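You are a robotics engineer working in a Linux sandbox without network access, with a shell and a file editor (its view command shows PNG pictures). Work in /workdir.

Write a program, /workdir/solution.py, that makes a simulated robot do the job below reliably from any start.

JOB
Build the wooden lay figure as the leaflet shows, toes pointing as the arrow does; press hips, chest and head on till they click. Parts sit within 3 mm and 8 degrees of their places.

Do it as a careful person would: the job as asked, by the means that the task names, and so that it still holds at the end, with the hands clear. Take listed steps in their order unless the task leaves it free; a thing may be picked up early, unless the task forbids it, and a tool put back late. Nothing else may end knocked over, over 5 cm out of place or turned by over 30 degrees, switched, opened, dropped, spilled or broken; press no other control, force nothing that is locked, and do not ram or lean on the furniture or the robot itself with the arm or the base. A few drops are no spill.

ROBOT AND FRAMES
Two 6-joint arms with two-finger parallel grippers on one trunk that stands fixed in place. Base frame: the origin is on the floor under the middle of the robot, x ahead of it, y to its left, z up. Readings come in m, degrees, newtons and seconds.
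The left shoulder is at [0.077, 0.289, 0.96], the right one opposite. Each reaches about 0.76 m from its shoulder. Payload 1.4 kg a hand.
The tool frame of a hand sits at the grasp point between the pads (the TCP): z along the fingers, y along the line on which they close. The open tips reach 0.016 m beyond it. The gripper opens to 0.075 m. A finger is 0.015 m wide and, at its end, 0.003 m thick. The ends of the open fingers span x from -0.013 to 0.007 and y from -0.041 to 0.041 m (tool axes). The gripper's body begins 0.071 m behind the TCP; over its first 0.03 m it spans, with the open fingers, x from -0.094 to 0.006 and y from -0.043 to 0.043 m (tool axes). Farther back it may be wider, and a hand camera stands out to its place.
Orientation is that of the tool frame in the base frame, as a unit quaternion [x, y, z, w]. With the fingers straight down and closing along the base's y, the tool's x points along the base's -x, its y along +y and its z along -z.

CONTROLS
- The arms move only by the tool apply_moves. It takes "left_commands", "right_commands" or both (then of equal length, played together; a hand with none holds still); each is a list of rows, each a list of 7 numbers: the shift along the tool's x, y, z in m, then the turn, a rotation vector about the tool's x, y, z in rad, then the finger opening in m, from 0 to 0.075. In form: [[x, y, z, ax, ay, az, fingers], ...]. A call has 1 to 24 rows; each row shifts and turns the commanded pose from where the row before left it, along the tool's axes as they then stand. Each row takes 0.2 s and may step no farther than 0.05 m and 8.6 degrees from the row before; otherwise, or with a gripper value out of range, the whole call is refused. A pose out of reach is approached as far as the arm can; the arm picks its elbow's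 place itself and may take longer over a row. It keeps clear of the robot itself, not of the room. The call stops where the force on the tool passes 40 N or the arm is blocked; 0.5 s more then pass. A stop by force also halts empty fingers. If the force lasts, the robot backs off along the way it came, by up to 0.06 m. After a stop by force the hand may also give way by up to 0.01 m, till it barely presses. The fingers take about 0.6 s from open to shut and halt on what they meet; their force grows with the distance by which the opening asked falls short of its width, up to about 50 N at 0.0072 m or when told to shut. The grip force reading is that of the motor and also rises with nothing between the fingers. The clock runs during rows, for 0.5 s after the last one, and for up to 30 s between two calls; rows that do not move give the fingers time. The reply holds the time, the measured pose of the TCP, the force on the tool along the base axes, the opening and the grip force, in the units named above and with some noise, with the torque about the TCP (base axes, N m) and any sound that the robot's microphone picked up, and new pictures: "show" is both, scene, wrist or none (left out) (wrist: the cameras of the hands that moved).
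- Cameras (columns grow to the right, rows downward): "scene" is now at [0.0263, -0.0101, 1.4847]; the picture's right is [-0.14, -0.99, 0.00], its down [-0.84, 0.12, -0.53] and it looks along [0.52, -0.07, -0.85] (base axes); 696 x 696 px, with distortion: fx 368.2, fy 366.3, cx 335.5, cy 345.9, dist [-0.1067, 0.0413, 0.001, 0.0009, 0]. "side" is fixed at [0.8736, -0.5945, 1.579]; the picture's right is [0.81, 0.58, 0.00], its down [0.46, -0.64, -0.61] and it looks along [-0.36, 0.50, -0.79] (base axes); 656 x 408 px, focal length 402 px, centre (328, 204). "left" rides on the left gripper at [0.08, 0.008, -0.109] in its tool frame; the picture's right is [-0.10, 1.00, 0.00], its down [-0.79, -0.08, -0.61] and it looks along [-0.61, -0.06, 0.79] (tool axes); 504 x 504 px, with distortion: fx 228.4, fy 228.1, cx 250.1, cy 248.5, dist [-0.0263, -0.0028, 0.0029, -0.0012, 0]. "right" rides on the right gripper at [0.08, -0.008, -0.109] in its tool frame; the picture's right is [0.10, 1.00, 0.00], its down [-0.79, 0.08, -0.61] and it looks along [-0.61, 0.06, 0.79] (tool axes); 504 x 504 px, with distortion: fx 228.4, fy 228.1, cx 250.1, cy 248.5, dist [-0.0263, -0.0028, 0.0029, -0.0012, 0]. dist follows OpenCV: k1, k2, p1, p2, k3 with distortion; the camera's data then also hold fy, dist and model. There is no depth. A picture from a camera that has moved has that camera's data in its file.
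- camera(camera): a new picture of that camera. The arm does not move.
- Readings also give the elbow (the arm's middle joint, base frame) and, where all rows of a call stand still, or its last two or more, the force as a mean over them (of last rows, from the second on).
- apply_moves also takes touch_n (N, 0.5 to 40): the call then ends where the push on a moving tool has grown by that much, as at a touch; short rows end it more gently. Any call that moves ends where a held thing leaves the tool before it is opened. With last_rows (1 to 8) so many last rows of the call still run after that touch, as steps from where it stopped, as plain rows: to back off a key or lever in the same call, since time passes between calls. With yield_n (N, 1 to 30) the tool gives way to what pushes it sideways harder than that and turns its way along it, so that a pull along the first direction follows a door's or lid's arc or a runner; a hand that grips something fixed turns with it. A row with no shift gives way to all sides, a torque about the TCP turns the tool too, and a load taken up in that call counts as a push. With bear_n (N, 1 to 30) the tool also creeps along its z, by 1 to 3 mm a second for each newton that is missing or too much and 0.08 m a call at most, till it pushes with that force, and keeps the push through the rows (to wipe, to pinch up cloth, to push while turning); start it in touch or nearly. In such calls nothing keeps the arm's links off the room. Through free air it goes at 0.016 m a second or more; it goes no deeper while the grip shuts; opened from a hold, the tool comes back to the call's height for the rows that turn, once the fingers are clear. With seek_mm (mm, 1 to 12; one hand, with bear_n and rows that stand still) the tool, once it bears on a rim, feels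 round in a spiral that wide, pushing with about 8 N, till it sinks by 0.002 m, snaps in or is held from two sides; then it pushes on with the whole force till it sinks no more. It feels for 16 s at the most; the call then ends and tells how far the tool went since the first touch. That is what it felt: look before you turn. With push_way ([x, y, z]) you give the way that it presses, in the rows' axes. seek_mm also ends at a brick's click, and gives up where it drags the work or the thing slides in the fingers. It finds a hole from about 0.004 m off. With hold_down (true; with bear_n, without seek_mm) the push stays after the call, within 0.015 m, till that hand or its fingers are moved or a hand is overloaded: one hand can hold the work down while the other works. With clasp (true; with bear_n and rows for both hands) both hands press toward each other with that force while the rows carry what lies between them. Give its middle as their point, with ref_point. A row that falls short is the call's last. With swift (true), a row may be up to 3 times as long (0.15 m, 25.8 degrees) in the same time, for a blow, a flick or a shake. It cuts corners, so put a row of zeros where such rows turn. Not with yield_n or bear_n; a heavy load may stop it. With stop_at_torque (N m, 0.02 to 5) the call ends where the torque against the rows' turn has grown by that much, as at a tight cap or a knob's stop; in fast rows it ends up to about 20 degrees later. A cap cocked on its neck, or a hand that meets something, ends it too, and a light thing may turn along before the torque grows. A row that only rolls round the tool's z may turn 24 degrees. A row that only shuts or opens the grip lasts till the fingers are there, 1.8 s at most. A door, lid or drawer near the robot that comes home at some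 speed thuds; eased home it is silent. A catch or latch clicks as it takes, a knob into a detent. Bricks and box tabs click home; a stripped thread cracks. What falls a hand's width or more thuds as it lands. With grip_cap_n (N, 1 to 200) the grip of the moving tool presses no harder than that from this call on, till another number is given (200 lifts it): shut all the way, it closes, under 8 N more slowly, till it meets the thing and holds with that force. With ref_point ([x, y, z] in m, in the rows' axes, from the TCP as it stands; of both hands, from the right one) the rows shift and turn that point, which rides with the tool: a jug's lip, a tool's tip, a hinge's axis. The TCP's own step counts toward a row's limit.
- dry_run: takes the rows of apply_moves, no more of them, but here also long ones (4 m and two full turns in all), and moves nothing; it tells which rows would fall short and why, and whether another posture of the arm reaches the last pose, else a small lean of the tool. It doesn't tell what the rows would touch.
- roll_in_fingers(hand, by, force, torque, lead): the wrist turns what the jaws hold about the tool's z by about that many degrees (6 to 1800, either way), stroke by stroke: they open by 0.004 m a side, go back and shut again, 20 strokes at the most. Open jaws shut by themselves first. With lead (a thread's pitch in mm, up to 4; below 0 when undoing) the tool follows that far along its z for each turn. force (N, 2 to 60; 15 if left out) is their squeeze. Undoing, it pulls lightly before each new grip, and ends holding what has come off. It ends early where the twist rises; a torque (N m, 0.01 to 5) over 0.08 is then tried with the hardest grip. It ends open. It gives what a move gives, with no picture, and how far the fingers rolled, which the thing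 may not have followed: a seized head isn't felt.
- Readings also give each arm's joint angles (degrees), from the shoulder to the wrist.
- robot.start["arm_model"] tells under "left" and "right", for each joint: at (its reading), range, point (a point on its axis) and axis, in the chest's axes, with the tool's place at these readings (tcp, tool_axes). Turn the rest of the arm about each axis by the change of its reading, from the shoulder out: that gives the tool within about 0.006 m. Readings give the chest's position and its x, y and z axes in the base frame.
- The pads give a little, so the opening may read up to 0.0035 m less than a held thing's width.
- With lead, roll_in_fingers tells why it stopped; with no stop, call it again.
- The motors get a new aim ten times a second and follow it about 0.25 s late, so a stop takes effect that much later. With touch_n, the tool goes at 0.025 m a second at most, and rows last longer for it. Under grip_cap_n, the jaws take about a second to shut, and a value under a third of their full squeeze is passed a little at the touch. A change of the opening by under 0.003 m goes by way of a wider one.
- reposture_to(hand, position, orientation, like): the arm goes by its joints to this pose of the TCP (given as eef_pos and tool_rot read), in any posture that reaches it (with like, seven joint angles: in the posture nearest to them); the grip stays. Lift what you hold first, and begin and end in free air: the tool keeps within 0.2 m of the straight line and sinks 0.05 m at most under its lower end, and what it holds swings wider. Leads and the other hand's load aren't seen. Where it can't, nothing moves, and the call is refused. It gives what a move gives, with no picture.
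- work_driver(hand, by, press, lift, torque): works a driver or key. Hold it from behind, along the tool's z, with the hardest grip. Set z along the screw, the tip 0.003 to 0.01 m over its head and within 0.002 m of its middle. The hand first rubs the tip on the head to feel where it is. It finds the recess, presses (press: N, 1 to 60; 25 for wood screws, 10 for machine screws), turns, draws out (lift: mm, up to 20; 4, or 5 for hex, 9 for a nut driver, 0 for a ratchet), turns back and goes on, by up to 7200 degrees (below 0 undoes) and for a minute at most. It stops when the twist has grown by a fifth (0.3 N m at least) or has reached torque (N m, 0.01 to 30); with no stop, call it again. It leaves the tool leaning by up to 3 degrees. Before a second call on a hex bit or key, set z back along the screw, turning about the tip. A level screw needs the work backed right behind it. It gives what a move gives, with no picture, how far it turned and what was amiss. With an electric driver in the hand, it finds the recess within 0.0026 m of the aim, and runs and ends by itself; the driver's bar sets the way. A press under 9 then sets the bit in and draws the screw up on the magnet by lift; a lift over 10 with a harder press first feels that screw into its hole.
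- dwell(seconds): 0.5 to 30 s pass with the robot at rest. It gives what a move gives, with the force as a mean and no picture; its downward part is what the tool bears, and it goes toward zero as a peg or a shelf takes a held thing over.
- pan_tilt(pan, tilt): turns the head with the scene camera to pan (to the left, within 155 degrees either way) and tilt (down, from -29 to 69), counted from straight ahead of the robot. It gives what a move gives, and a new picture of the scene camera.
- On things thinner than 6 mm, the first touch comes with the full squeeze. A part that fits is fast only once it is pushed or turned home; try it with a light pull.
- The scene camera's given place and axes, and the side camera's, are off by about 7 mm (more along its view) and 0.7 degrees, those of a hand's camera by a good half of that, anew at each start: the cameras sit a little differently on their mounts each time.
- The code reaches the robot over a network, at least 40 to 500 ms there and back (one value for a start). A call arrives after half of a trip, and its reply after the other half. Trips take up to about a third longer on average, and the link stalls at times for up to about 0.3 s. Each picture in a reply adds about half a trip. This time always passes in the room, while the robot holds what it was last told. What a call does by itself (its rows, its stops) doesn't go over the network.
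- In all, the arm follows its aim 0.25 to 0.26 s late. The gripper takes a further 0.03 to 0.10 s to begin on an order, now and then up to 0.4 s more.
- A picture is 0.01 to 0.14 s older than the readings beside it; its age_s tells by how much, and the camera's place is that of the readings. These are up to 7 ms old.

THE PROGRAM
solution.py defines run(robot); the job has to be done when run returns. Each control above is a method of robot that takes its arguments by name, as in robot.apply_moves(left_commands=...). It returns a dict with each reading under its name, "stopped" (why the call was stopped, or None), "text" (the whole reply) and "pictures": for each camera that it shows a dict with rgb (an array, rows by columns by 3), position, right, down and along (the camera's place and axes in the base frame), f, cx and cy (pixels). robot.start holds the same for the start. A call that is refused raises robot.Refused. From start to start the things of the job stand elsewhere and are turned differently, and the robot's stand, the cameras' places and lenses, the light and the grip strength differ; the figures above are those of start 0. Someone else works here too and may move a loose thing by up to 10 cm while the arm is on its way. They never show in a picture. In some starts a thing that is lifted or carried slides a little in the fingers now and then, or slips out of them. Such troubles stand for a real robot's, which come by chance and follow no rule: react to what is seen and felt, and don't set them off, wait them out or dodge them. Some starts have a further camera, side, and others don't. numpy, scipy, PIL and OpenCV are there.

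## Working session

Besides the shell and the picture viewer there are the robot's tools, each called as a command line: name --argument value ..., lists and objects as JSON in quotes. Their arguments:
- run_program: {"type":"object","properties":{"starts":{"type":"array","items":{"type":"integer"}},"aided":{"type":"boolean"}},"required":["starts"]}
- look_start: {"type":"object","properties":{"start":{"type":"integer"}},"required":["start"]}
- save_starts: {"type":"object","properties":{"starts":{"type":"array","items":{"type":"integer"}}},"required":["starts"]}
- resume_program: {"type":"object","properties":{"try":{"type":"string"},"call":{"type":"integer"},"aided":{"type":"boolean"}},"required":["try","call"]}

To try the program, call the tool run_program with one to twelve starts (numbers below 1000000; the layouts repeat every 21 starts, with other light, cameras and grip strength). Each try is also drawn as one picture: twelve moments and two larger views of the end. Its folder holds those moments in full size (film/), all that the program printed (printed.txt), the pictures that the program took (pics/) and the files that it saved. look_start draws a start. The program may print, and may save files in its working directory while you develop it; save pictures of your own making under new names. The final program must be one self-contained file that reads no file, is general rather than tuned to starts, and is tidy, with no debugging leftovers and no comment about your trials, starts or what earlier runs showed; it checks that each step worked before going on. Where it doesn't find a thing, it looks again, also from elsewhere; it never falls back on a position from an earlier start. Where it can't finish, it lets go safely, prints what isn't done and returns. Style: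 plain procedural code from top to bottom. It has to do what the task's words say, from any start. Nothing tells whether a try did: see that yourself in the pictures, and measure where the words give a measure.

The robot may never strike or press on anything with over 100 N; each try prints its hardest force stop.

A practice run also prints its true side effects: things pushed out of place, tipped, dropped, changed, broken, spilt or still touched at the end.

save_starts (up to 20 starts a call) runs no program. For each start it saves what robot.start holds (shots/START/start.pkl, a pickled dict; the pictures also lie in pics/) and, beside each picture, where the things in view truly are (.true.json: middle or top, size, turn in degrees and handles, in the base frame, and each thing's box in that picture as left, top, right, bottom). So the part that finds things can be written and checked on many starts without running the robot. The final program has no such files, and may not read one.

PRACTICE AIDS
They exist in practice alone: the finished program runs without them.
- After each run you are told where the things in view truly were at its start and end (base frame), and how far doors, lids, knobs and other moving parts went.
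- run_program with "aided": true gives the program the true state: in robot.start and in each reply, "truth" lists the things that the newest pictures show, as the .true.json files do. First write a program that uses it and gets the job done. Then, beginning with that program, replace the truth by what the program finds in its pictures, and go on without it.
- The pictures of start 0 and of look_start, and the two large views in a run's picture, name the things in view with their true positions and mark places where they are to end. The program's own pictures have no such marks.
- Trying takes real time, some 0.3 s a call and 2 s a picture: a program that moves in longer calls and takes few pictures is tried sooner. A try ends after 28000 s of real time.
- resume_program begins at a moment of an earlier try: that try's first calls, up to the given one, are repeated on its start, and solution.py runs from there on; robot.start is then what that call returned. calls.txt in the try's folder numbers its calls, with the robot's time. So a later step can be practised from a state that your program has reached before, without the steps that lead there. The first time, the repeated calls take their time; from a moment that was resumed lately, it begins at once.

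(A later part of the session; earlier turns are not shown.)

```bash
cd /workdir; cat src/70_plan.py src/75_survey.py
```

```text
# ---------------------------------------------------------------------------------------------------- planning grips

PADS = np.array([(0, 0, 7), (2, 0, 12.5)]) * MM
TILTS = np.r_[np.arange(-180, 180, 15), 8, 22, 38, 49, 55] * DEG
SPARE, APPROACH, HOVER, ENGAGED = .02, .055, .025, .012
SNUG = np.array([0, 0, 0, 2 * MM])
REGRIP_COST = 5


def leaflet_steps():
    """The seats in the leaflet's order, each fixed to its base. length is how far the rod or pin stands out beyond it."""
    rigid = new_thing('seat').at

    def step(kind, base, seat, length, press=False):
        return Record(kind=kind, parent=next(t for t in world.things if t.kind == base), T=seat, at=rigid, length=length,
                      press=press, thing=None, presses=0, good=False, mends=0)
    legs = [step(kind, 'stand', rod @ shift(0, 0, z), LEG_ROD_LENGTH - z)
            for kind, z in (('foot', 0), ('shin', .013), ('knee', .0622), ('thigh', .0762)) for rod in LEG_RODS]
    trunk = [step('hips', 'stand', shift(0, 0, .150), .013, True), step('waist', 'hips', shift(0, 0, .030), .026),
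             step('chest', 'hips', shift(0, 0, .0437), .0123, True), step('head', 'chest', shift(0, 0, .0533), .011, True)]
    arms = [step(kind, 'chest', rod @ shift(0, 0, z), ARM_ROD_LENGTH - z)
            for kind, z in (('upper arm', .009), ('forearm', .051), ('hand', .086)) for rod in ARM_RODS]
    return legs + trunk + arms


def alike(shape):
    """The turns that leave a shape as it is."""
    turns = turn(Z, np.linspace(0, 2 * np.pi, shape.ways or 24, endpoint=False))
    return np.r_[turns, turns @ shift(0, 0, shape.height) @ turn(X, np.pi)] if shape.flips else turns


def grips_of(thing):
    """For each place to grip a thing: tool poses in its frame, by symmetry and tilt, and their costs.
    A foot may also be taken askew, as the closing fingers turn it straight."""
    grips = []
    for point, azimuths, width in thing.shape.grips:
        azimuths = azimuths or (range(0, 360 // thing.shape.ways, 15) if thing.shape.ways else [0])
        azimuth, tilt, pad = grid(np.array(azimuths) * DEG, TILTS, [0, 1]).T
        at, tools = shift(np.array(point) * MM), aimed(azimuth, tilt) @ shift(-PADS[pad.astype(int)])
        holds = alike(thing.shape)[:, None] @ at @ tools
        for askew in (0, 20, 35, 50) if thing.kind == 'foot' and pose(thing)[Z, Z] > .9 else (0,):
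            takes = at @ turn(Z, np.array([[askew], [-askew]]) * DEG) @ tools if askew else holds
            grips.append(Record(point=point, width=width * MM, opening=width * MM + SPARE + .4 * askew * MM, takes=takes, holds=holds,
                                cost=.7 * pad + (askew / 30) ** 2))
    return grips


def worst_costs(hand, stations, opening, spheres):
    """The highest cost, by strain and tightness, met at a series of stations, each an array of tool poses.
    It is infinite where one is out of reach or touches something."""
    postures = np.zeros((len(stations),) + stations[0].shape[:-2] + (6,))
    strains, tightness = np.zeros((2,) + postures.shape[1:-1])
    for q, tools in zip(postures, stations):
        ok = np.isfinite(strains)
        q[ok] = solve(hand, tools[ok])
        strains[ok] = np.maximum(strains[ok], strain(hand, q[ok]))
    for q in postures:
        ok = np.isfinite(strains + tightness)
        if ok.any():
            gap = clearance(hand, q[ok], opening, spheres)
            tightness[ok] = np.maximum(tightness[ok], np.where(gap > LEAST_GAP, 2 * np.exp((LEAST_GAP - gap) / .005), np.inf))
    return strains + tightness


def pick_costs(hand, thing, T, tools, opening):
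    """The costs of taking up, or of putting down, a thing that rests at T with these tool poses."""
    spheres = np.vstack([room_spheres([thing]), moved(T, thing.shape.spheres) - [0, 0, 0, LEAST_GAP]])
    tools = T @ tools
    stations = [tools, tools @ shift(0, 0, -APPROACH), tools @ shift(0, 0, -APPROACH / 2), shift(UP * .03) @ tools]
    return worst_costs(hand, stations, opening, spheres)


def thread_costs(hand, thing, step, tools, width):
    """The costs of threading a thing held with these tool poses, and how far above its seat it has to be let go."""
    seat, spheres, opening = pose(step), room_spheres([thing]) - SNUG, width + SPARE / 2
    engaged = 0 if step.press else max(step.length - (ENGAGED if step.parent.kind != 'chest' else thing.shape.height / 2), 0)
    heights = np.linspace(step.length + HOVER, engaged, 4)
    cost = worst_costs(hand, [seat @ shift(0, 0, z) @ tools for z in heights], opening, spheres)
    drop, going = np.full(cost.shape, engaged, float), np.isfinite(cost)
    for z in np.array([100, 80, 60, 45, 35, 25, 15, 8, 2]) * MM:
        if z < engaged and step.parent.kind != 'chest':
            going[going] = worst_costs(hand, [seat @ shift(0, 0, z) @ tools[going]], opening, spheres) < cost[going] + 2
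            drop[going] = z
    ok = np.isfinite(cost)
    freed = seat @ shift(drop[ok, None] * UP) @ tools[ok]
    cost[ok] = np.maximum(cost[ok], worst_costs(hand, [freed @ shift(0, 0, -z) for z in (.02, .04)], opening, spheres))
    lean = np.arccos(np.clip(-(seat @ tools)[..., Z, Z], -1, 1))
    return cost + drop / .02 * (step.parent.kind != 'chest') + step.press * (lean / (25 * DEG)) ** 2, drop


def free_spots(ignore, radius, count):
    """Places on the mat with room round them, spread over where the hands work best."""
    spots = grid(np.arange(.32, .6, .02), np.arange(-.4, .41, .02), [MAT_TOP])
    spheres = np.vstack([room_spheres(ignore), moved(pose(world.mat), chain((.09, 0, 0), (.09, .4, 0), .04, .02))])
    room = (norm(spots[:, None, :2] - spheres[:, :2]) - spheres[:, 3]).min(1) - radius
    wishes = [(.43, -.17), (.43, .17), (.44, -.3), (.44, .3), (.54, -.12), (.54, .12)][:count]
    cost = np.where(on_mat(spots, -radius - .025) & (room > .012), .3 * np.exp(-room / .025), np.inf)
    return [spots[(cost + norm(spots[:, :2] - wish)).argmin()] for wish in wishes if np.isfinite(cost.min())]


def best_move(ways, takes, puts):
    """The cheapest of the hands and grips, given the costs of taking and of putting for each of them."""
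    best = Record(cost=np.inf)
    for (hand, grip), take, put in zip(ways, takes, puts):
        cost = take.min(0) + put + grip.cost
        k = cost.argmin()
        if cost[k] < best.cost:
            i = take[:, k].argmin()
            best = Record(cost=cost[k], hand=hand, width=grip.width, opening=grip.opening, take=grip.takes[i, k],
                          hold=grip.holds[i % len(grip.holds), k], rest=None)
    return best


def plan_move(thing, put_costs):
    """How to take a thing to its goal, if need be by way of a rest from which it can be gripped better."""
    ways = [(hand, grip) for grip in grips_of(thing) for hand in HANDS]
    takes = [pick_costs(hand, thing, pose(thing), g.takes, g.opening) + shunned(thing, hand, g.takes) for hand, g in ways]
    puts = [put_costs(hand, g) for hand, g in ways]
    best = best_move(ways, takes, puts)
    upright = turn(Z, np.arange(0, 360 // thing.shape.ways, 30) * DEG if thing.shape.ways else np.zeros(1))
    for orientations in upright, turn(Z, np.arange(0, 360, 45) * DEG) @ turn(X, np.pi / 2):
        if best.cost < REGRIP_COST + 3 or thing.kind == 'stand' or (orientations is not upright and np.isfinite(best.cost)):
            break
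        for spot in free_spots([thing], .02, 4):
            rests = shift(spot) @ laid_down(thing.shape, orientations)
            costs = {(hand, g.point): [pick_costs(hand, thing, rest, g.holds, g.opening) for rest in rests]
                     for hand, g in ways if g.takes is g.holds}
            for i, rest in enumerate(rests):
                there = [costs[hand, g.point][i] for hand, g in ways]
                first = best_move(ways, takes, [cost.min(0) for cost in there])
                first.cost = (first.cost + best_move(ways, there, puts).cost) / 2 + REGRIP_COST
                if first.cost < best.cost:
                    best, first.rest = first, rest
    return best


def shunned(thing, hand, tools):
    """A cost for grips like those that have failed on this thing."""
    cost = np.zeros(tools.shape[:-2])
    for failed_hand, failed in thing.failed_grips:
        cost += 3 * (failed_hand == hand) * np.exp(-norm((pose(thing) @ tools - failed)[..., :3, Z]) / .4)
    return cost


def plan_step(steps):
    """The best next move for the open steps of one kind; with two alike, the other is kept in mind."""
    things = [t for t in world.things if t.kind == steps[0].kind and t.state == 'loose']
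    known = {}

    def put_costs(j, hand, grip):
        if (j, hand, grip.point) not in known:
            known[j, hand, grip.point] = thread_costs(hand, things[0], steps[j], grip.holds, grip.width)[0].min(0)
        return known[j, hand, grip.point]
    moves = [[plan_move(t, partial(put_costs, j)) for j in range(len(steps))] for t in things]
    costs = np.minimum([[move.cost for move in row] for row in moves], 100)
    pairs = costs[::-1, ::-1] if costs.shape == (2, 2) else 0
    i, j = np.unravel_index((1.01 * costs + pairs).argmin(), costs.shape)
    if not np.isfinite(moves[i][j].cost):
        raise Setback(f'no grip takes the {steps[0].kind} to its place')
    return things[i], steps[j], moves[i][j]


# ---------------------------------------------------------------------------------------------------- looking round

SURVEY = {'right': [(-.12, -.36, -35, 55), (.08, -.3, 10, 40), (.05, -.12, 40, 50), (-.14, -.14, -20, 70), (-.1, .05, 20, 45)],
          'left': [(-.12, .36, 35, 55), (-.03, .25, -35, 45), (-.16, .12, 20, 70), (-.03, -.02, -10, 40), (-.14, -.14, -25, 50)]}


def look_down(hand, target, swing, dip, distance):
    """A view of a place on the table, from about this side, this steeply and this far."""
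    wish = aimed(heading(target - SHOULDER[hand]) + swing, np.pi / 2 - dip)[:3, Z]
    other = OTHER[hand]
    spheres = np.vstack([room_spheres(), arm_at(other, true_joints(other), WIDEST)])
    travel(hand, viewpoint(hand, target[None], lambda d, r: 5 * norm(d - wish) + 12 * abs(r - distance), spheres), WIDEST)
    return look(hand)[0]


def fit_in_turn(views, sources, rounds):
    """Fits views that were taken one after the other, with the arms moving in between."""
    for view in views:
        for hand in HANDS:
            age_play(hand, np.ones(6))
        fit_outlines([view], sources, rounds)
    for hand in HANDS:
        age_play(hand, np.full(6, 3))
    for view in views:
        place_camera(view)


def survey():
    """Finds the mat and all the parts, and with them the errors of the arms and cameras."""
    for hand in HANDS:
        go_home(hand)
    note(world.robot.pan_tilt(pan=-5, tilt=55))
    scene, = look('scene')
    T, _ = find_mat([scene], on_plane(.6, 0, 0), np.arange(-70, 71, 3) * DEG, .35, .01)
    anchor(world.mat, 'fixed', None, T, spread([15, 15, 0], [0, 0, 2]))
    views = [scene]
    for hand, places in SURVEY.items():
        views += [look_down(hand, apply(T, np.array([x, y, 0])), swing * DEG, dip * DEG, .3) for x, y, swing, dip in places]
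        go_home(hand)
    balance(views)
    views = [classify(view) for view in views]
    recognise(views[:1], world.things[:1])
    loosen(world.things[0], spread([8, 8, 0], 0))
    sources = fingertips, mat_edges, features
    fit_in_turn(views, sources, 8)
    for _ in range(2):
        for thing in world.things:
            thing.state = 'lost'
        recognise(views, world.things)
        world.P[:len(ROBOT_DOUBT), :len(ROBOT_DOUBT)] += np.diag((ROBOT_DOUBT / 3) ** 2)
        loosen(world.mat, spread([5, 5, 0], [0, 0, .5]))
        for thing in present():
            loosen(thing, spread([3, 3, 0], 0))
        fit_in_turn(views, sources, 5)


def hunt(views, thing, sigma):
    """Moves a thing's estimate, by about sigma at most, to where its outline best matches the wood in the views."""
    bare = [cv2.GaussianBlur(view.material[BARE], (0, 0), 1.5) for view in views]
    axes, pivot = pose(thing.parent)[:3, :3], shift(thing.shape.middle)
    for scale in 1, .6, .3, .15:
        steps = world.random.normal(size=(500, 6)) * sigma * scale * np.linspace(0, 1.5, 500)[:, None]
        middle, score = (pose(thing) @ pivot)[:3, 3], -np.square(steps / (sigma + 1e-9)).sum(1) * 20
        for view, image in zip(views, bare):
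            for f in [f for f in features(view) if f.thing is thing and f.material in (LIGHT, DARK, SOMBRE)]:
                points = f.points + (steps[:, None, :3] + np.cross(steps[:, None, 3:], (f.points - middle) @ axes)) @ axes.T
                pixels = project(view, points.reshape(-1, 3))[0].reshape(len(steps), -1, 2)
                score += (sample(image, pixels + 2 * f.normals) - sample(image, pixels - 2 * f.normals)).sum(1)
        thing.T = nudged(thing.T @ pivot, steps[score.argmax()]) @ inverse(pivot)


def refit(views, *doubts):
    """Fits the views, allowing each (thing, sigma) to have moved that much or, if need be, much more.
    Returns the things that cannot be fitted; the estimate then stays as it was."""
    def saved():
        return world.x.copy(), world.P.copy(), [thing.T for thing, _ in doubts]

    def restore(state):
        world.x, world.P = state[0].copy(), state[1].copy()
        for (thing, _), T in zip(doubts, state[2]):
            thing.T = T
        for view in views:
            place_camera(view)

    before, tries, wide = saved(), [], [False] * len(doubts)
    for _ in range(2):
        restore(before)
        for (thing, sigma), search in zip(doubts, wide):
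            if search:
                hunt(views, thing, 10 * sigma)
            loosen(thing, sigma * (5 if search else 1), apply(thing.T, thing.shape.middle))
        fit_outlines(views)
        shown, shares = np.array([support(thing, views) for thing, _ in doubts]).T
        shares[shown < 8] = 1
        tries.append((shares.sum() - .1 * sum(wide), shares, saved()))
        wide = shares < .8
        if not wide.any():
            break
    _, shares, state = max(tries, key=lambda t: t[0])
    misfits = [thing for (thing, _), share in zip(doubts, shares) if share < .55]
    restore(before if misfits else state)
    return misfits


def confirm(views, *doubts):
    for thing in refit(views, *doubts):
        raise Setback(f'the {thing.kind} is not where it should be')
```

```bash
cd /workdir; cat src/80_act.py src/90_run.py; cat dev/hooks.py dev/aid.py tools/build.py tools/resume.py
```

```text
# ---------------------------------------------------------------------------------------------------- handling

ON_TABLE, IN_FINGERS = spread([.7, .7, 0], [0, 0, .7]), spread([.3, .15, .3], [.4, .8, .4])
WEIGHTS, GRIP_FORCES, LIGHT_GRIP = {'stand': 5.5}, {'stand': 200, 'hips': 25, 'chest': 25, 'head': 20}, 10
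PRESS_FORCES = 0, 2, 4, 6, 8, 10, 12, 14, 16
PRESS_SPOTS = {'hips': ((.013, .030), (WIDEST, .004)), 'chest': ((.013, .0533), (.036, .051)), 'head': ((0, .046),)}
SEAT_HEIGHT_LIMIT, SEAT_TURN_LIMIT = 2.5 * MM, 4 * DEG


def on_rod(thing):
    """How much a mounted thing may shift and turn between two looks."""
    return spread([.1, .1, 1], [.2, .2, 2 * (thing.shape.ways > 0)])


def grasp_of(thing):
    """The pose of the tool that holds a thing, in the thing's frame."""
    return inverse(pose(thing)) @ pose(thing.parent)


def grip(thing, move, *doubts):
    """Closes the fingers on a thing, looking at it twice on the way."""
    hand = move.hand
    thing.failed_grips.append((hand, pose(thing) @ move.take))
    travel(hand, solve(hand, back(pose(thing) @ move.take, APPROACH)), move.opening)
    if abs(world.grip[hand] - move.opening) > MM:
        set_fingers(hand, move.opening)
    confirm(look(hand), *doubts)
    for _ in range(3):
        for distance in .025, .012:
            glide(hand, back(pose(thing) @ move.take, distance), learn=.8, pace=1.3)
        refit(look(hand), *doubts)
        miss = glide(hand, pose(thing) @ move.take, learn=.7)
        trace('  miss', miss * 1e3)
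        if norm(miss * [.7, 1, .5]) < 1.3 * MM:
            break
        glide(hand, back(pose(thing) @ move.take, .035), pace=2)
    else:
        glide(hand, pose(thing) @ move.take)
    set_fingers(hand, move.width + .003)
    set_fingers(hand, 0, grip_cap_n=GRIP_FORCES.get(thing.kind, LIGHT_GRIP))
    if not max(move.width - .006, .0015) < world.opening[hand] < move.width + .004:
        raise Setback(f'the fingers did not shut on the {thing.kind}')
    miss = shift((inverse(pose(hand)) @ pose(thing) @ move.take)[:3, 3] * [1, 0, 1])
    anchor(thing, 'held', hand, pose(hand) @ miss @ inverse(move.hold), spread([1, .6, 1], 3), PADS[0])
    thing.width = move.width


def pick(thing, move):
    hand = move.hand
    go_home(OTHER[hand])
    grip(thing, move, (thing, ON_TABLE))
    world.push[hand] = UP * WEIGHTS.get(thing.kind, 0)
    glide(hand, shift(UP * .03) @ pose(hand), pace=1.5)
    refit(look(hand), (thing, IN_FINGERS))
    thing.failed_grips.pop()


def put_down(thing, rest):
    hand, turns, opening = thing.parent, alike(thing.shape), thing.width + SPARE
    goal = rest @ turns[pick_costs(hand, thing, rest, turns @ grasp_of(thing), opening).argmin()]
    travel(hand, solve(hand, shift(UP * .03) @ goal @ grasp_of(thing)))
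    refit(look(hand), (thing, IN_FINGERS))
    glide(hand, shift(UP * .007) @ goal @ grasp_of(thing), learn=.9)
    world.push[hand] = np.zeros(3)
    glide(hand, shift(UP * -.002) @ goal @ grasp_of(thing))
    set_fingers(hand, opening)
    set_loose(thing, shift((pose(thing) - goal)[:3, 3] * [1, 1, 0]) @ goal, 2, 4)
    glide(hand, back(pose(hand), APPROACH), pace=2)
    refit(look(hand), (thing, ON_TABLE))


# ---------------------------------------------------------------------------------------------------- threading

def tool_at(thing, step, height):
    """The tool pose that holds the thing this far above its seat."""
    return pose(step) @ shift(0, 0, height) @ thing.turned @ grasp_of(thing)


def mouth(thing, step):
    """Where the mouth of the held thing's bore is, counted from its seat."""
    return (inverse(pose(step)) @ pose(thing) @ inverse(thing.turned))[:3, 3]


def watch(thing, step, way):
    """Sets the free hand where its camera sees the rod's tip from the side, clear of the other arm's way."""
    hand, watcher = thing.parent, OTHER[thing.parent]
    tip, row = pose(step) @ shift(0, 0, step.length), pose(world.things[0])[:3, X]
    F = true_frames(hand, solve(hand, tool_at(thing, step, step.length)))
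    across = unit(np.cross(tip[:3, Z], tip[:3, 3] - apply(F[-1], LENS[hand])))

    def preference(directions, distances):
        in_line = np.exp(-np.square((directions @ np.cross(UP, row)) / .25))
        return 12 * distances - 6 * abs(directions @ across) + 2 * abs(directions[:, Z] + .3) + 2 * in_line
    spheres = np.vstack([room_spheres(), arm_at(hand, way, thing.width)])
    screens = [(F[-1], piece) for piece in hand_pieces(hand, thing.width)] + [(F[i], piece) for i, piece in ARM_PIECES]
    travel(watcher, viewpoint(watcher, apply(tip, grid([0], [0], [-.011, -.003])), preference, spheres, screens), WIDEST)


def lower(thing, step, height, stride):
    """Leads the thing down its rod to this height, stride by stride. Returns whether it followed."""
    start = mouth(thing, step)[Z]
    for goal in np.linspace(start, height, int((start - height) / stride) + 2)[1:] if start > height + MM else ():
        glide(thing.parent, tool_at(thing, step, goal))
        trace('  lower', np.r_[goal, mouth(thing, step)] * 1e3, world.reply[thing.parent + '_contact_force'])
        if mouth(thing, step)[Z] > goal + max(.003, .3 * stride):
            return False
    return True


def enter(thing, step):
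    """Brings the bore over the rod and on to it."""
    hand, tip = thing.parent, step.length
    for attempt in range(6):
        confirm(look(*HANDS), (thing, IN_FINGERS), *figure_doubts())
        for height in .017, .009:
            glide(hand, tool_at(thing, step, tip + height), learn=.8)
        confirm(look(*HANDS), (thing, IN_FINGERS), *figure_doubts())
        glide(hand, tool_at(thing, step, tip + .0025), learn=.6)
        trace('  aim', mouth(thing, step) * 1e3 - [0, 0, tip * 1e3])
        if norm(mouth(thing, step)[:2]) < (1 + .3 * attempt) * MM:
            lower(thing, step, max(tip - .009, .002), .006)
            confirm(look(*HANDS), (thing, IN_FINGERS), *figure_doubts())
            trace('mouth', mouth(thing, step) * 1e3 - [0, 0, tip * 1e3])
            if mouth(thing, step)[Z] < tip - (.0025 if step.press else .004) and norm(mouth(thing, step)[:2]) < .0015:
                return
        glide(hand, shift(pose(step)[:3, Z] * (tip + HOVER - mouth(thing, step)[Z])) @ pose(hand))
    raise Setback(f'the {thing.kind} did not find its rod')


def push_on(thing, step):
    """Pushes a tight-fitting part far enough on to stand by itself."""
    for force in 1.5, 3, 4.5:
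        if mouth(thing, step)[Z] > .003:
            glide(thing.parent, tool_at(thing, step, mouth(thing, step)[Z] - MM), push=-UP * force)
            trace('  push', force, mouth(thing, step) * 1e3)
    relax(thing.parent)


def open_joints():
    """How many of the parts that have to click are on but not fast, going by the sounds heard."""
    return sum(s.press and s.thing is not None for s in world.steps) - world.sounds.count('snap') + world.sounds.count('pop')


def figure_doubts():
    """How much the figure may have moved between two looks; a trunk with an open joint can sway."""
    sway = spread([.1, .1, .3], [2, .5, .5]) if open_joints() > 0 else spread(.02, .05)
    return [(world.things[0], ON_TABLE)] + [(s.thing, sway) for s in world.steps if s.press and s.thing]


def press(step):
    """Presses a part down till its joint clicks: with the fingertips astride its pin or neck or, where they
    have no room, with its sides between the fingers."""
    kind, spheres, thing = step.kind, room_spheres() - SNUG, step.thing
    azimuth, tilt = grid(np.array(range(0, 360, 15) if kind == 'head' else (90, 270)) * DEG, np.arange(10, 86, 5) * DEG).T
    for opening, top in PRESS_SPOTS[kind]:
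        clamps = opening == WIDEST
        tools = shift(UP * top) @ aimed(azimuth, tilt) @ shift(-FINGERTIP[0] * [1, 0, 1 - clamps / 2])
        stations = [back(pose(thing) @ shift(UP * .004) @ tools, z) for z in (0, .02, .04)]
        costs = np.array([worst_costs(h, stations, opening, spheres) + 6 * tilt ** 2 + shunned(thing, h, tools)
                          + 3 * norm((pose(h) - stations[2])[:, :3, 3]) for h in HANDS])
        if np.isfinite(costs.min()):
            break
    else:
        raise Setback(f'no hand can press on the {kind}')
    i, k = np.unravel_index(costs.argmin(), costs.shape)
    hand, tool = HANDS[i], tools[k]
    trace('press with', hand, np.array([opening, azimuth[k] / DEG, tilt[k] / DEG, costs.min()]))
    step.presses += 1
    go_home(OTHER[hand])
    travel(hand, solve(hand, stations[2][k]), opening)
    set_fingers(hand, opening)
    for distance in .015, 0:
        confirm(look(hand), *figure_doubts())
        glide(hand, back(pose(thing) @ shift(UP * .004) @ tool, distance), learn=.8)
    if clamps:
        set_fingers(hand, 0, grip_cap_n=15)
    snaps, touch = world.sounds.count('snap'), pose(hand) if clamps else pose(thing) @ tool
    for force in PRESS_FORCES:
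        depth = min(0, (pose(hand) - touch)[Z, 3]) - MM
        if world.sounds.count('snap') > snaps or depth < -.006 - max(seat_error(step)[0], 0):
            break
        glide(hand, shift(UP * depth) @ touch, push=-UP * force)
        trace('press', force, (inverse(pose(step)) @ pose(hand) @ inverse(tool))[:3, 3] * 1e3, world.reply[hand + '_contact_force'])
    relax(hand)
    set_fingers(hand, opening) if clamps else glide(hand, shift(UP * .005) @ touch)
    glide(hand, back(pose(hand), .04), pace=1.5)
    if world.sounds.count('snap') > snaps:
        anchor(thing, 'mounted', step, pose(step), spread(.2, .5))
    else:
        thing.failed_grips.append((hand, touch))
    refit(look(hand), *figure_doubts())


def seat(thing, step, height):
    """Takes a thing that is on its rod down to this height, lets go and sees whether it sits right."""
    hand = thing.parent
    push_on(thing, step) if step.press else lower(thing, step, height, .01 if step.parent.kind == 'chest' else .03)
    rest = max(mouth(thing, step)[Z], 0) * (thing.kind == 'head')
    set_fingers(hand, thing.width + SPARE / 2)
    anchor(thing, 'mounted', step, pose(step) @ shift(UP * rest), spread([.3, .3, 1], [.7, .7, 4 * (thing.shape.ways > 0)]))
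    step.thing = thing
    loosen(world.things[0], spread([3, 3, 0], [0, 0, 3]) * (step.parent.kind == 'stand'))
    glide(hand, back(pose(hand), .04), pace=1.5)
    views = look(*HANDS)
    step.good = not refit(views, (thing, on_rod(thing)), *figure_doubts()) and support(thing, views)[0] > 14 \
        and sits_right(step) and thing.kind != 'hand'


def seat_error(step):
    """How far a mounted thing sits above its seat, and how far it is turned on it."""
    T = inverse(pose(step)) @ pose(step.thing)
    return T[Z, 3], heading(T[:2, X]) * (step.thing.shape.ways > 0)


def sits_right(step):
    height, turned = seat_error(step)
    trace('seated', step.kind, np.array([height * 1e3, turned / DEG]))
    return step.press or abs(height) < SEAT_HEIGHT_LIMIT and abs(turned) < SEAT_TURN_LIMIT


def thread(thing, step):
    hand, turns = thing.parent, alike(thing.shape)
    costs, drops = thread_costs(hand, thing, step, turns @ grasp_of(thing), thing.width)
    if not np.isfinite(costs.min()):
        raise Setback(f'the {thing.kind} is held too awkwardly')
    thing.turned, drop = turns[costs.argmin()], drops[costs.argmin()]
    last = tool_at(thing, step, drop)
    way = solve(hand, np.array([tool_at(thing, step, step.length + HOVER), last, last @ shift(0, 0, -.04)]))
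    travel(hand, way[0])
    watch(thing, step, way)
    enter(thing, step)
    seat(thing, step, drop)


def inspect(step):
    """Looks closely at a mounted thing, with one camera from the side and one from as far along its rod as may be."""
    thing, stand, axis = step.thing, world.things[0], pose(step)[:3, Z]
    probes, hiders = apply(pose(thing), thing.shape.middle)[None], present_spheres([thing])
    near = 'left' if axis[Y] + probes[0, Y] > 0 else 'right'
    go_home(*HANDS)
    for hand, steep in (near, thing.shape.ways > 0), (OTHER[near], False):
        spheres = np.vstack([room_spheres(), arm_at(OTHER[hand], true_joints(OTHER[hand]), WIDEST)])
        travel(hand, viewpoint(hand, probes, lambda d, r: 25 * r + 5 * abs(np.arccos(-d @ axis) - (0 if steep else 1.3)),
                               spheres, hiders=hiders[hiders[:, 3] > .004]), WIDEST)
    misfits = refit(look(*HANDS), (thing, 2 * on_rod(thing)), (stand, ON_TABLE))
    if misfits:
        raise Setback(f'the {misfits[0].kind} is not where it should be')
    step.good = sits_right(step)


def mend(step):
    """Grips a mounted thing once more, to turn it straight or to press it home."""
    thing, best = step.thing, Record(cost=np.inf)
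    spheres = np.vstack([room_spheres([thing]), moved(pose(thing), thing.shape.spheres) - SNUG]) - SNUG
    for hand, g in [(hand, g) for g in grips_of(thing) for hand in HANDS if g.takes is g.holds]:
        holds, opening = g.holds.reshape(-1, 4, 4), g.width + SPARE * .6
        now = pose(thing) @ holds
        stations = [now, pose(step) @ holds] + [now @ shift(0, 0, -z) for z in (APPROACH / 2, APPROACH)]
        cost = worst_costs(hand, stations, opening, spheres) + shunned(thing, hand, holds)
        cost += step.press * (2 * np.arccos(-holds[:, Z, Z].clip(-1, 1))) ** 2
        if cost.min() < best.cost:
            best = Record(cost=cost.min(), hand=hand, width=g.width, opening=opening, take=holds[cost.argmin()],
                          hold=holds[cost.argmin()], rest=None)
    step.mends += 1
    if not np.isfinite(best.cost):
        raise Setback(f'the mounted {thing.kind} cannot be gripped')
    go_home(OTHER[best.hand])
    grip(thing, best, (thing, on_rod(thing)), (world.things[0], ON_TABLE))
    thing.turned = np.eye(4)
    for _ in range(2):
        glide(best.hand, tool_at(thing, step, mouth(thing, step)[Z]), learn=.6)
    seat(thing, step, 0)


# ---------------------------------------------------------------------------------------------------- the job

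def place_stand():
    stand = world.things[0]
    spots = grid(np.arange(.38, .54, .01), np.arange(-.12, .121, .01), [MAT_TOP])
    spheres = room_spheres([stand])
    room = (norm(spots[:, None, :2] - spheres[:, :2]) - spheres[:, 3]).min(1) - .062
    cost = np.where(on_mat(spots, -.068) & (room > .008), .1 * np.exp(-room / .02) + norm(spots[:, :2] - [.42, 0]), np.inf)
    rests = [shift(spots[cost.argmin()]) @ turn(Z, yaw * DEG) for yaw in (-90, 90)]
    moves = [plan_move(stand, lambda hand, g: pick_costs(hand, stand, rest, g.holds, g.opening).min(0)) for rest in rests]
    k = np.argmin([move.cost for move in moves])
    trace('stand to', rests[k][:3, 3], cost.min(), moves[k].cost)
    pick(stand, moves[k])
    put_down(stand, rests[k])


def run(robot):
    world.robot, world.joints, world.opening, world.random = robot, {}, {}, np.random.default_rng(0)
    world.sag, world.sounds = {h: USUAL_SAG for h in HANDS}, []
    start_estimate()
    note(robot.start)
    world.aim, world.sent, world.grip, world.push = {}, {}, {h: WIDEST for h in HANDS}, {h: np.zeros(3) for h in HANDS}
    world.tint = {camera: np.ones(3) for camera in MOUNTS}
    world.mount = {h: inverse(read_pose(robot.start, h)) @ camera_pose(robot.start['pictures'][h]) for h in HANDS}
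    world.steps = leaflet_steps()
    for hand in HANDS:
        take_command(hand)
    survey()
    place_stand()
    build()


def build():
    while any(step.thing is None for step in world.steps) or open_joints() > 0:
        if open_joints() > 0:
            step = min((s for s in world.steps if s.press and s.thing), key=lambda s: s.presses)
            if step.presses > 4:
                return
            press(step)
            continue
        kind = next(step.kind for step in world.steps if step.thing is None)
        thing, step, move = plan_step([step for step in world.steps if step.kind == kind and step.thing is None])
        pick(thing, move)
        if move.rest is not None:
            put_down(thing, move.rest)
            continue
        thread(thing, step)
        while not step.good and step.mends < 2:
            try:
                inspect(step)
                if not step.good:
                    mend(step)
            except Setback:
                step.mends += 1
    for hand in HANDS:
        go_home(hand)


# ==== development hooks (not part of the final program) ====
import pickle as _pk, time as _tm, os as _os, sys as _sys, traceback as _tb
cv2.setNumThreads(1)
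np.set_printoptions(precision=2, suppress=True, linewidth=220, legacy='1.25')
_D = Record(n=0, depth=0, save=True, t0=_tm.time(), snap=0, out=_sys.stdout)
def trace(*a):
    print(f"[{_D.n:4d} {getattr(world, 'reply', {}).get('time', 0):6.0f}s cpu{_tm.process_time():4.0f}]" + '  ' * _D.depth, *a, flush=True, file=_D.out)
class _Logged:
    def __init__(s, robot):
        s.robot, s.start, s.Refused = robot, robot.start, robot.Refused; _os.makedirs('log', exist_ok=True); s.keep('start', {}, robot.start)
    def keep(s, name, kw, r):
        if not _D.save: return
        e = {k: v for k, v in r.items() if k != 'pictures'}
        e['pictures'] = {c: dict(p, rgb=cv2.imencode('.png', np.ascontiguousarray(p['rgb'], np.uint8))[1]) for c, p in (r.get('pictures') or {}).items() if c != 'side'}
        _pk.dump((name, kw, e), open(f'log/{_D.n:04d}.pkl', 'wb'))
    def __getattr__(s, name):
        def call(**kw):
            r = getattr(s.robot, name)(**kw); _D.n += 1; s.keep(name, kw, r)
            snd = [l for l in r.get('text', '').split('\n') if 'sound' in l or 'heard' in l]
            if snd or r.get('stopped'): trace('   ', snd, r.get('stopped'))
            return r
        return call
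def _snapshot(name, args):
    if _D.save:
        _pk.dump(({k: v for k, v in vars(world).items() if k not in ('robot', 'reply')}, args), open(f'log/{_D.n:04d}_{name}.snap', 'wb'))
def _say(a):
    if hasattr(a, 'kind') and hasattr(a, 'state'): return f'{a.kind}@{np.round(pose(a)[:3, 3], 3).tolist()}' + (f' lean{np.degrees(np.arccos(np.clip(pose(a)[2, 2], -1, 1))):.0f}')
    if hasattr(a, 'hold'): return f"{a.hand} cost {a.cost:.1f} tilt {np.degrees(np.arccos(np.clip(-a.hold[2, 2], -1, 1))):.0f}" + (' REST' if a.rest is not None else '')
    if hasattr(a, 'length'): return f'{a.kind} seat {np.round(pose(a)[:3, 3], 3).tolist()}'
    return a if isinstance(a, str) else ''
def _wrap(name):
    f = globals()[name]
    def g(*a, **k):
        trace(name, *[_say(x) for x in a]); _snapshot(name, a); _D.depth += 1
        try: return f(*a, **k)
        except Setback as e: trace('SETBACK', e); raise
        finally: _D.depth -= 1
    globals()[name] = g
for _n in ('survey', 'place_stand', 'pick', 'put_down', 'thread', 'recover', 'search', 'mend', 'inspect', 'seat', 'press'):
    if _n in globals(): _wrap(_n)
def _draw(v, k=1.5):
    im = cv2.resize((255 * (v.rgb[..., ::-1] / 255.) ** .7).astype(np.uint8), None, fx=k, fy=k, interpolation=cv2.INTER_CUBIC)
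    for f in features(v) + fingertips(v):
        for p in np.round(((f.pixels + .5) * k - .5) * 16).astype(np.int32): cv2.circle(im, (int(p[0]), int(p[1])), 9, (0, 255, 0) if f.material is not None else (255, 0, 255), -1, cv2.LINE_AA, 4)
    return im[::-1, ::-1] if v.camera != 'scene' else im
_refit = refit
def refit(views, *doubts, **k):
    try: return _refit(views, *doubts, **k)
    finally:
        trace('  fit', '+'.join(v.camera[0] for v in views), *[f'{t.kind} {support(t, views)[0]:.0f}/{support(t, views)[1]:.2f}' for t, _ in doubts], *[f'open {world.opening[h] * 1e3:.1f}' for h in HANDS if held(h)])
        for v in views:
            place_camera(v); cv2.imwrite(f'log/{_D.n:04d}_{v.camera}.jpg', _draw(v))
_survey = survey
def survey():
    _survey(); trace(*[_say(t) if t.state != 'lost' else t.kind + ' LOST' for t in world.things])
    for h in HANDS: trace(h, world.x[six(OFFSETS[h])] / DEG, world.x[six(TOOLS[h])][:3] * 1e3)
_run = run
def run(robot):
    if _D.save: _os.makedirs('log', exist_ok=True); _D.out = open('log/trace.txt', 'w')
    try: _run(_Logged(robot))
    except Exception as e: _tb.print_exc(file=_D.out); print('EXC', repr(e)[:150])
    import resource; trace('end; real', round(_tm.time() - _D.t0), 'MB', resource.getrusage(resource.RUSAGE_SELF).ru_maxrss // 1024)
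_KIND={'figure stand':'stand','waist ball':'waist','wooden foot':'foot','wooden shin':'shin','knee ball':'knee','wooden thigh':'thigh','wooden upper arm':'upper arm','wooden forearm':'forearm','wooden hand':'hand'}
_survey2=survey
def survey():
    _survey2()
    TT=[]
    for t in world.robot.start['truth']:
        k=_KIND[t['name']]; T=on_plane(t['centre'][0],t['centre'][1],t['yaw']*DEG,t['foot_top_z'][0]); TT.append((k,T@shift(0,.009,0) if k=='foot' else T))
    M=np.array([apply(pose(t),t.shape.middle) for t in present()])
    for t in world.things:
        if t.kind in [k for k,_ in TT]: t.state='lost'
    for k,T in TT:
        d=M-apply(T,SHAPES[k].middle); d=d[norm(d[:,:2]).argmin()]*[1,1,0]
        set_loose(next(t for t in world.things if t.kind==k and t.state=='lost'),shift(d if norm(d)<.025 else 0*d)@T,3,3)
_ps=place_stand
def place_stand():
    T=pose(world.things[0])
    if norm(T[:2,3]-[.43,0])>.07 or abs(T[0,0])>.45: _ps()
import glob,sys,re
src=''.join(open(f).read() for f in sorted(glob.glob('/workdir/src/*.py'))).rstrip()+'\n'
open('/workdir/dev/core.py','w').write(src+'\n\ndef trace(*a): print(*a)\n')
open('/workdir/dev/full.py','w').write(src+open('/workdir/dev/hooks.py').read())
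if 'dev' in sys.argv: open('/workdir/solution.py','w').write(src+open('/workdir/dev/hooks.py').read()+''.join(open(f).read() for f in sys.argv[2:]))
if 'final' in sys.argv: open('/workdir/solution.py','w').write(re.sub(r'(?m)^ *trace\(.*\)\n','',src))
# python tools/resume.py RUN SNAP [extra.py]: builds a dev solution.py that goes on from a snapshot
import sys,glob,base64,zlib,subprocess,os
f=sorted(glob.glob(f'/workdir/runs/{sys.argv[1]}/log/{sys.argv[2]}*.snap'))[0]; n=int(os.path.basename(f)[:4]); name=os.path.basename(f)[5:-5]
open('/tmp/resume_extra.py','w').write(f'''
import base64 as _b64, zlib as _zl
def _run(robot):
    w, args = _pk.loads(_zl.decompress(_b64.b64decode({base64.b64encode(zlib.compress(open(f,'rb').read()))!r})))
    vars(world).update(w); world.robot = robot; world.reply = robot.start; _D.n = {n}
    for t in world.things: t.shape = SHAPES[t.kind]
    if 'upgrade' in globals(): upgrade()
    _resume({name!r}, args)
def _resume(name, args):
    if name not in ('pick', 'search'):
        try: globals()[name](*args)
        except Setback as e:
            if 'recover' not in globals(): raise
            recover()
    build()
''')
subprocess.run(['python','/workdir/tools/build.py','dev']+sys.argv[3:]+['/tmp/resume_extra.py']); print('call',n,name)
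```

```bash
cd /workdir; ls runs; ls dev; for f in dev/replay.py dev/cu.py dev/t30.py dev/t31.py dev/mksnap.py tools/show.py tools/tr.sh; do echo "#### $f"; cat $f; done; ls shots | head -30; df -h . | tail -1
```

```text
002_start0
003_start0
004_start0
004_start13
004_start4
005_start0
006_start0
007_start0
007_start5
008_start0
008_start5
009_start15
009_start4
009_start5
010_start15
010_start4
010_start5
011_start1
011_start10
011_start12
011_start14
011_start16
011_start2
011_start3
011_start6
011_start7
011_start8
012_start0
012_start15
012_start4
012_start5
012_start9
013_start0
013_start15
013_start4
013_start9
014_start0
015_start0
016_start0
017_start0
018_start0
019_start0
020_start0
021_start0
022_start0
023_start0
023_start4
024_start0
025_start0
__pycache__
aid.py
cal0.pkl
cal0b.pkl
cal1.py
cal2.py
cal3.py
col1.py
collect.py
core.py
cu.py
dry.py
fit1.pkl
fit1.py
fit1v.py
fit2.py
fr1.py
fr2.py
fr3.py
full.py
hooks.py
kin.py
lib0.py
lk.py
log
looks.pkl
mats.pkl
mksnap.py
off.py
pv.py
rect1.py
replay.py
t1.py
t10.py
t11.py
t12.py
t13.py
t2.py
t20.py
t21.py
t22.py
t23.py
t24.py
t25.py
t26.py
t27.py
t3.py
t30.py
t31.py
t4.py
t40.py
t41.py
t42.py
t5.py
t6.py
t7.py
t8.py
t9.py
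vis0.py
x1.py
x2.py
x3.py
x4.py
#### dev/replay.py
# python dev/replay.py RUN [snap]: replays logged replies through the present code
import sys,os,pickle,glob; sys.path.insert(0,'/workdir/dev')
import full; from full import *
class Fake:
    Refused=type('Refused',(Exception,),{})
    def __init__(s,run,n=0): s.run=run; s.n=n; s.start=s.get()[2]
    def get(s):
        f=f'{s.run}/log/{s.n:04d}.pkl'
        if not os.path.exists(f): raise SystemExit('log ends')
        name,kw,e=pickle.load(open(f,'rb'))
        for p in e['pictures'].values(): p['rgb']=cv2.imdecode(p['rgb'],1)
        return name,kw,e
    def __getattr__(s,name):
        def call(**kw):
            s.n+=1; n,k,e=s.get()
            while kw.get('show') and not k.get('show'): s.n+=1; n,k,e=s.get()
            if k.get('show') and not kw.get('show'): s.n-=1; n,k,e=s.get()
            full._D.n=s.n-1
            return e
        return call
def restore(run,snap):
    f=sorted(glob.glob(f'{run}/log/{snap}*.snap'))[0]; w,args=pickle.load(open(f,'rb')); world.random=np.random.default_rng(0); vars(world).update(w)
    for t in world.things: t.shape=SHAPES[t.kind]
    n=int(os.path.basename(f)[:4])
    full._D.save=False; full._D.n=n; world.robot=full._Logged(Fake(run,n)); world.reply=world.robot.start
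    return os.path.basename(f)[5:-5],args
_tr=full.travel
def _travel(*a,**k):
    try: _tr(*a,**k)
    except Setback as e:
        if 'stopped' in str(e): raise
full.travel=_travel
os.makedirs('/tmp/rp/log',exist_ok=True)
if __name__=='__main__':
    run_dir=os.path.abspath(sys.argv[1]); os.chdir('/tmp/rp'); full._D.save=False
    if len(sys.argv)>2: name,args=restore(run_dir,sys.argv[2]); getattr(full,name)(*args)
    else: full.run(Fake(run_dir))
#### dev/cu.py
import sys; sys.path.insert(0,'/workdir/dev'); sys.path.insert(0,'/workdir/tools')
from replay import *; from mont import mont
KIND={'figure stand':'stand','waist ball':'waist','wooden foot':'foot','wooden shin':'shin','knee ball':'knee','wooden thigh':'thigh','wooden upper arm':'upper arm','wooden forearm':'forearm','wooden hand':'hand','hip block':'hips'}
def getview(run,n):
    name,kw,e=Fake(run,n).get(); note(e); cam=[c for c in e['pictures']][0]; return classify(new_view(cam,e['pictures'][cam]))
def closeups(run):
    run='/workdir/runs/'+run; _,L=restore(run,'*end'[0:0]+'0*end'); out=[]
    for name,c,n in L:
        if not out or out[-1][1] is not c and norm(out[-1][1]-c)>0: out.append((KIND[name],c,[]))
        out[-1][2].append(n)
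    return run,out
def zoom(v,point,r=40,k=4,gamma=.6,marks=(),text='',img=None):
    c=np.round(project(v,point[None])[0][0]).astype(int); src=v.rgb[...,::-1] if img is None else np.dstack([img]*3)
    im=cv2.copyMakeBorder(src,200,200,200,200,0)[c[1]+200-r:c[1]+200+r,c[0]+200-r:c[0]+200+r]
    im=cv2.resize(np.uint8(255*(im/255.)**gamma),None,fx=k,fy=k,interpolation=cv2.INTER_CUBIC)
    for px,col in marks:
        for p in np.round(((np.asarray(px).reshape(-1,2)-c+r+.5)*k-.5)*16).astype(np.int32): cv2.circle(im,(int(p[0]),int(p[1])),14,col,-1,cv2.LINE_AA,4)
    im=(im[::-1,::-1] if v.camera!='scene' else im).copy(); cv2.putText(im,text,(3,14),0,.45,(0,255,255),1); return im
if __name__=='__main__':
    ims=[]
    for s,kinds in[(1,'knee waist foot'),(2,'foot knee'),(10,'waist knee hand'),(12,'forearm'),(14,'waist hips'),(3,'waist'),(7,'knee')]:
        run,L=closeups(f'011_start{s}')
        for kind,c,ns in L:
            if kind in kinds.split():
                for n in ns:
                    v=getview(run,n); ims.append(zoom(v,c,48,2,text=f'{s} {kind} {norm(v.T[:3,3]-c):.2f}'))
    mont(ims,10,'/workdir/view/a.png')
#### dev/t30.py
import sys,time; sys.path.insert(0,'/workdir/dev')
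from replay import *
os.chdir('/tmp/rp')
_r=full.route
def route2(hand,goal,opening):
    t=time.time()
    try: w=_r(hand,goal,opening); print('   route',hand,len(w),round(time.time()-t,2)); return w
    except Setback as e:
        thing,other=held(hand),OTHER[hand]; load=moved(inverse(pose(hand))@pose(thing),thing.shape.spheres) if thing else NOTHING
        ends=np.array([true_joints(hand),goal])
        print('FAIL',hand,round(time.time()-t,2),'ends',ends/DEG,'\n gaps room',clearance(hand,ends,opening,room_spheres([thing]),load)*1e3,'arm',clearance(hand,ends,opening,arm_at(other,true_joints(other),world.opening[other]),load)*1e3,'none',clearance(hand,ends,opening,NOTHING,load)*1e3, 'tools',true_frames(hand,ends)[:,-1,:3,3]*100,'other',pose(other)[:3,3]*100, 'open',opening); raise SystemExit
full.route=route2
for run,snap in [('4','0070_pick'),('15','0196_pick'),('0','0043_pick'),('9','0056_thread')]:
    print(run); name,args=restore(f'/workdir/runs/012_start{run}',snap)
    try: getattr(full,name)(*args)
    except SystemExit: pass
#### dev/t31.py
import sys,time; sys.path.insert(0,'/workdir/dev')
from cu import *
os.chdir('/tmp/rp')
run='/workdir/runs/013_start0'
name,(waist,step)=restore(run,'0326_thread')
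anchor(waist,'mounted',step,pose(step),spread(1,1)); step.thing=waist
chest=world.things[3]; step=world.steps[10]
tl=lambda T:np.round(np.degrees(np.arccos(np.clip(-T[...,2,2],-1,1))))
for g in grips_of(chest):
    for hand in HANDS:
        t=pick_costs(hand,chest,pose(chest),g.takes,g.opening); p=thread_costs(hand,chest,step,g.holds,g.width)[0]
        print(hand,g.width,np.isfinite(t).sum(),np.isfinite(p).sum(),t.min(),p.min(),(t.min(0)+p.min(0)).min(),set(tl(g.holds)[np.isfinite(t)]),set(tl(g.holds)[np.isfinite(p)]))
print(free_spots([chest],.02,4))
t0=time.time()
try: t,s,m=plan_step([step]); print(full._say(m),m.width,time.time()-t0)
except Setback as e: print(e)
name,(step,)=restore(run,'0104_mend'); foot=step.thing
spheres = np.vstack([room_spheres([foot]), moved(pose(foot), foot.shape.spheres) - SNUG]) - SNUG
for g in grips_of(foot):
  if g.takes is g.holds:
    for hand in HANDS:
        now=pose(foot)@g.holds[0]; c=worst_costs(hand,[now,now@shift(0,0,-.03),now@shift(0,0,-.055)],g.width+.012,spheres); print(g.point,hand,c.min(),set(tl(g.holds[0])[np.isfinite(c)]))
#### dev/mksnap.py
# python dev/mksnap.py RUN SNAP: replays from a snapshot, saving the further snapshots into the run's log
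import sys,shutil; sys.path.insert(0,'/workdir/dev')
from replay import *
run='/workdir/runs/'+sys.argv[1]; os.chdir('/tmp/rp'); name,args=restore(run,sys.argv[2])
def snap(n,a):
    f=f'{run}/log/{full._D.n:04d}_{n}.snap'
    if not os.path.exists(f): pickle.dump(({k:v for k,v in vars(world).items() if k not in('robot','reply')},a),open(f,'wb')); print('saved',f)
full._snapshot=snap
try: getattr(full,name)(*args)
except Setback: pass
#### tools/show.py
# python tools/show.py COLS SCALE crop(x0,y0,x1,y1|-) run:call[,call..] ...
import sys,glob,cv2; sys.path.insert(0,'/workdir/tools'); from mont import mont
cols,scale,box=int(sys.argv[1]),float(sys.argv[2]),sys.argv[3]; ims=[]
for a in sys.argv[4:]:
    run,calls=a.split(':')
    for c in calls.split(','):
        lo,hi=(map(int,c.split('-')) if '-' in c else (int(c),int(c)))
        for n in range(lo,hi+1):
            for f in sorted(glob.glob((f'/workdir/runs/{run}' if run!='rp' else '/tmp/rp')+f'/log/{n:04d}_*.jpg')):
                im=cv2.imread(f)
                if box!='-': x0,y0,x1,y1=map(int,box.split(',')); im=im[y0:y1,x0:x1].copy()
                cv2.putText(im,run[-7:]+' '+f.split('/')[-1][:-4],(3,14),0,.45,(0,255,255),1); ims.append(im)
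mont(ims,cols,'/workdir/view/a.png',scale)
#### tools/tr.sh
#!/bin/bash
# tools/tr.sh RUN [grep -v pattern] : compact trace
for d in /workdir/runs/$1*; do echo "== $(basename $d)"; grep -Ev "${2:- fit | settle | lower |mouth }" $d/log/trace.txt | sed -E 's/ cpu *[0-9]+//; s/ +/ /g' | cut -c1-${W:-150} | tail -${N:-200}; done
0
1
10
11
12
13
14
15
16
17
18
19
2
3
4
5
6
7
8
9
/dev/vda        252G  3.4G   78G   5% /
```

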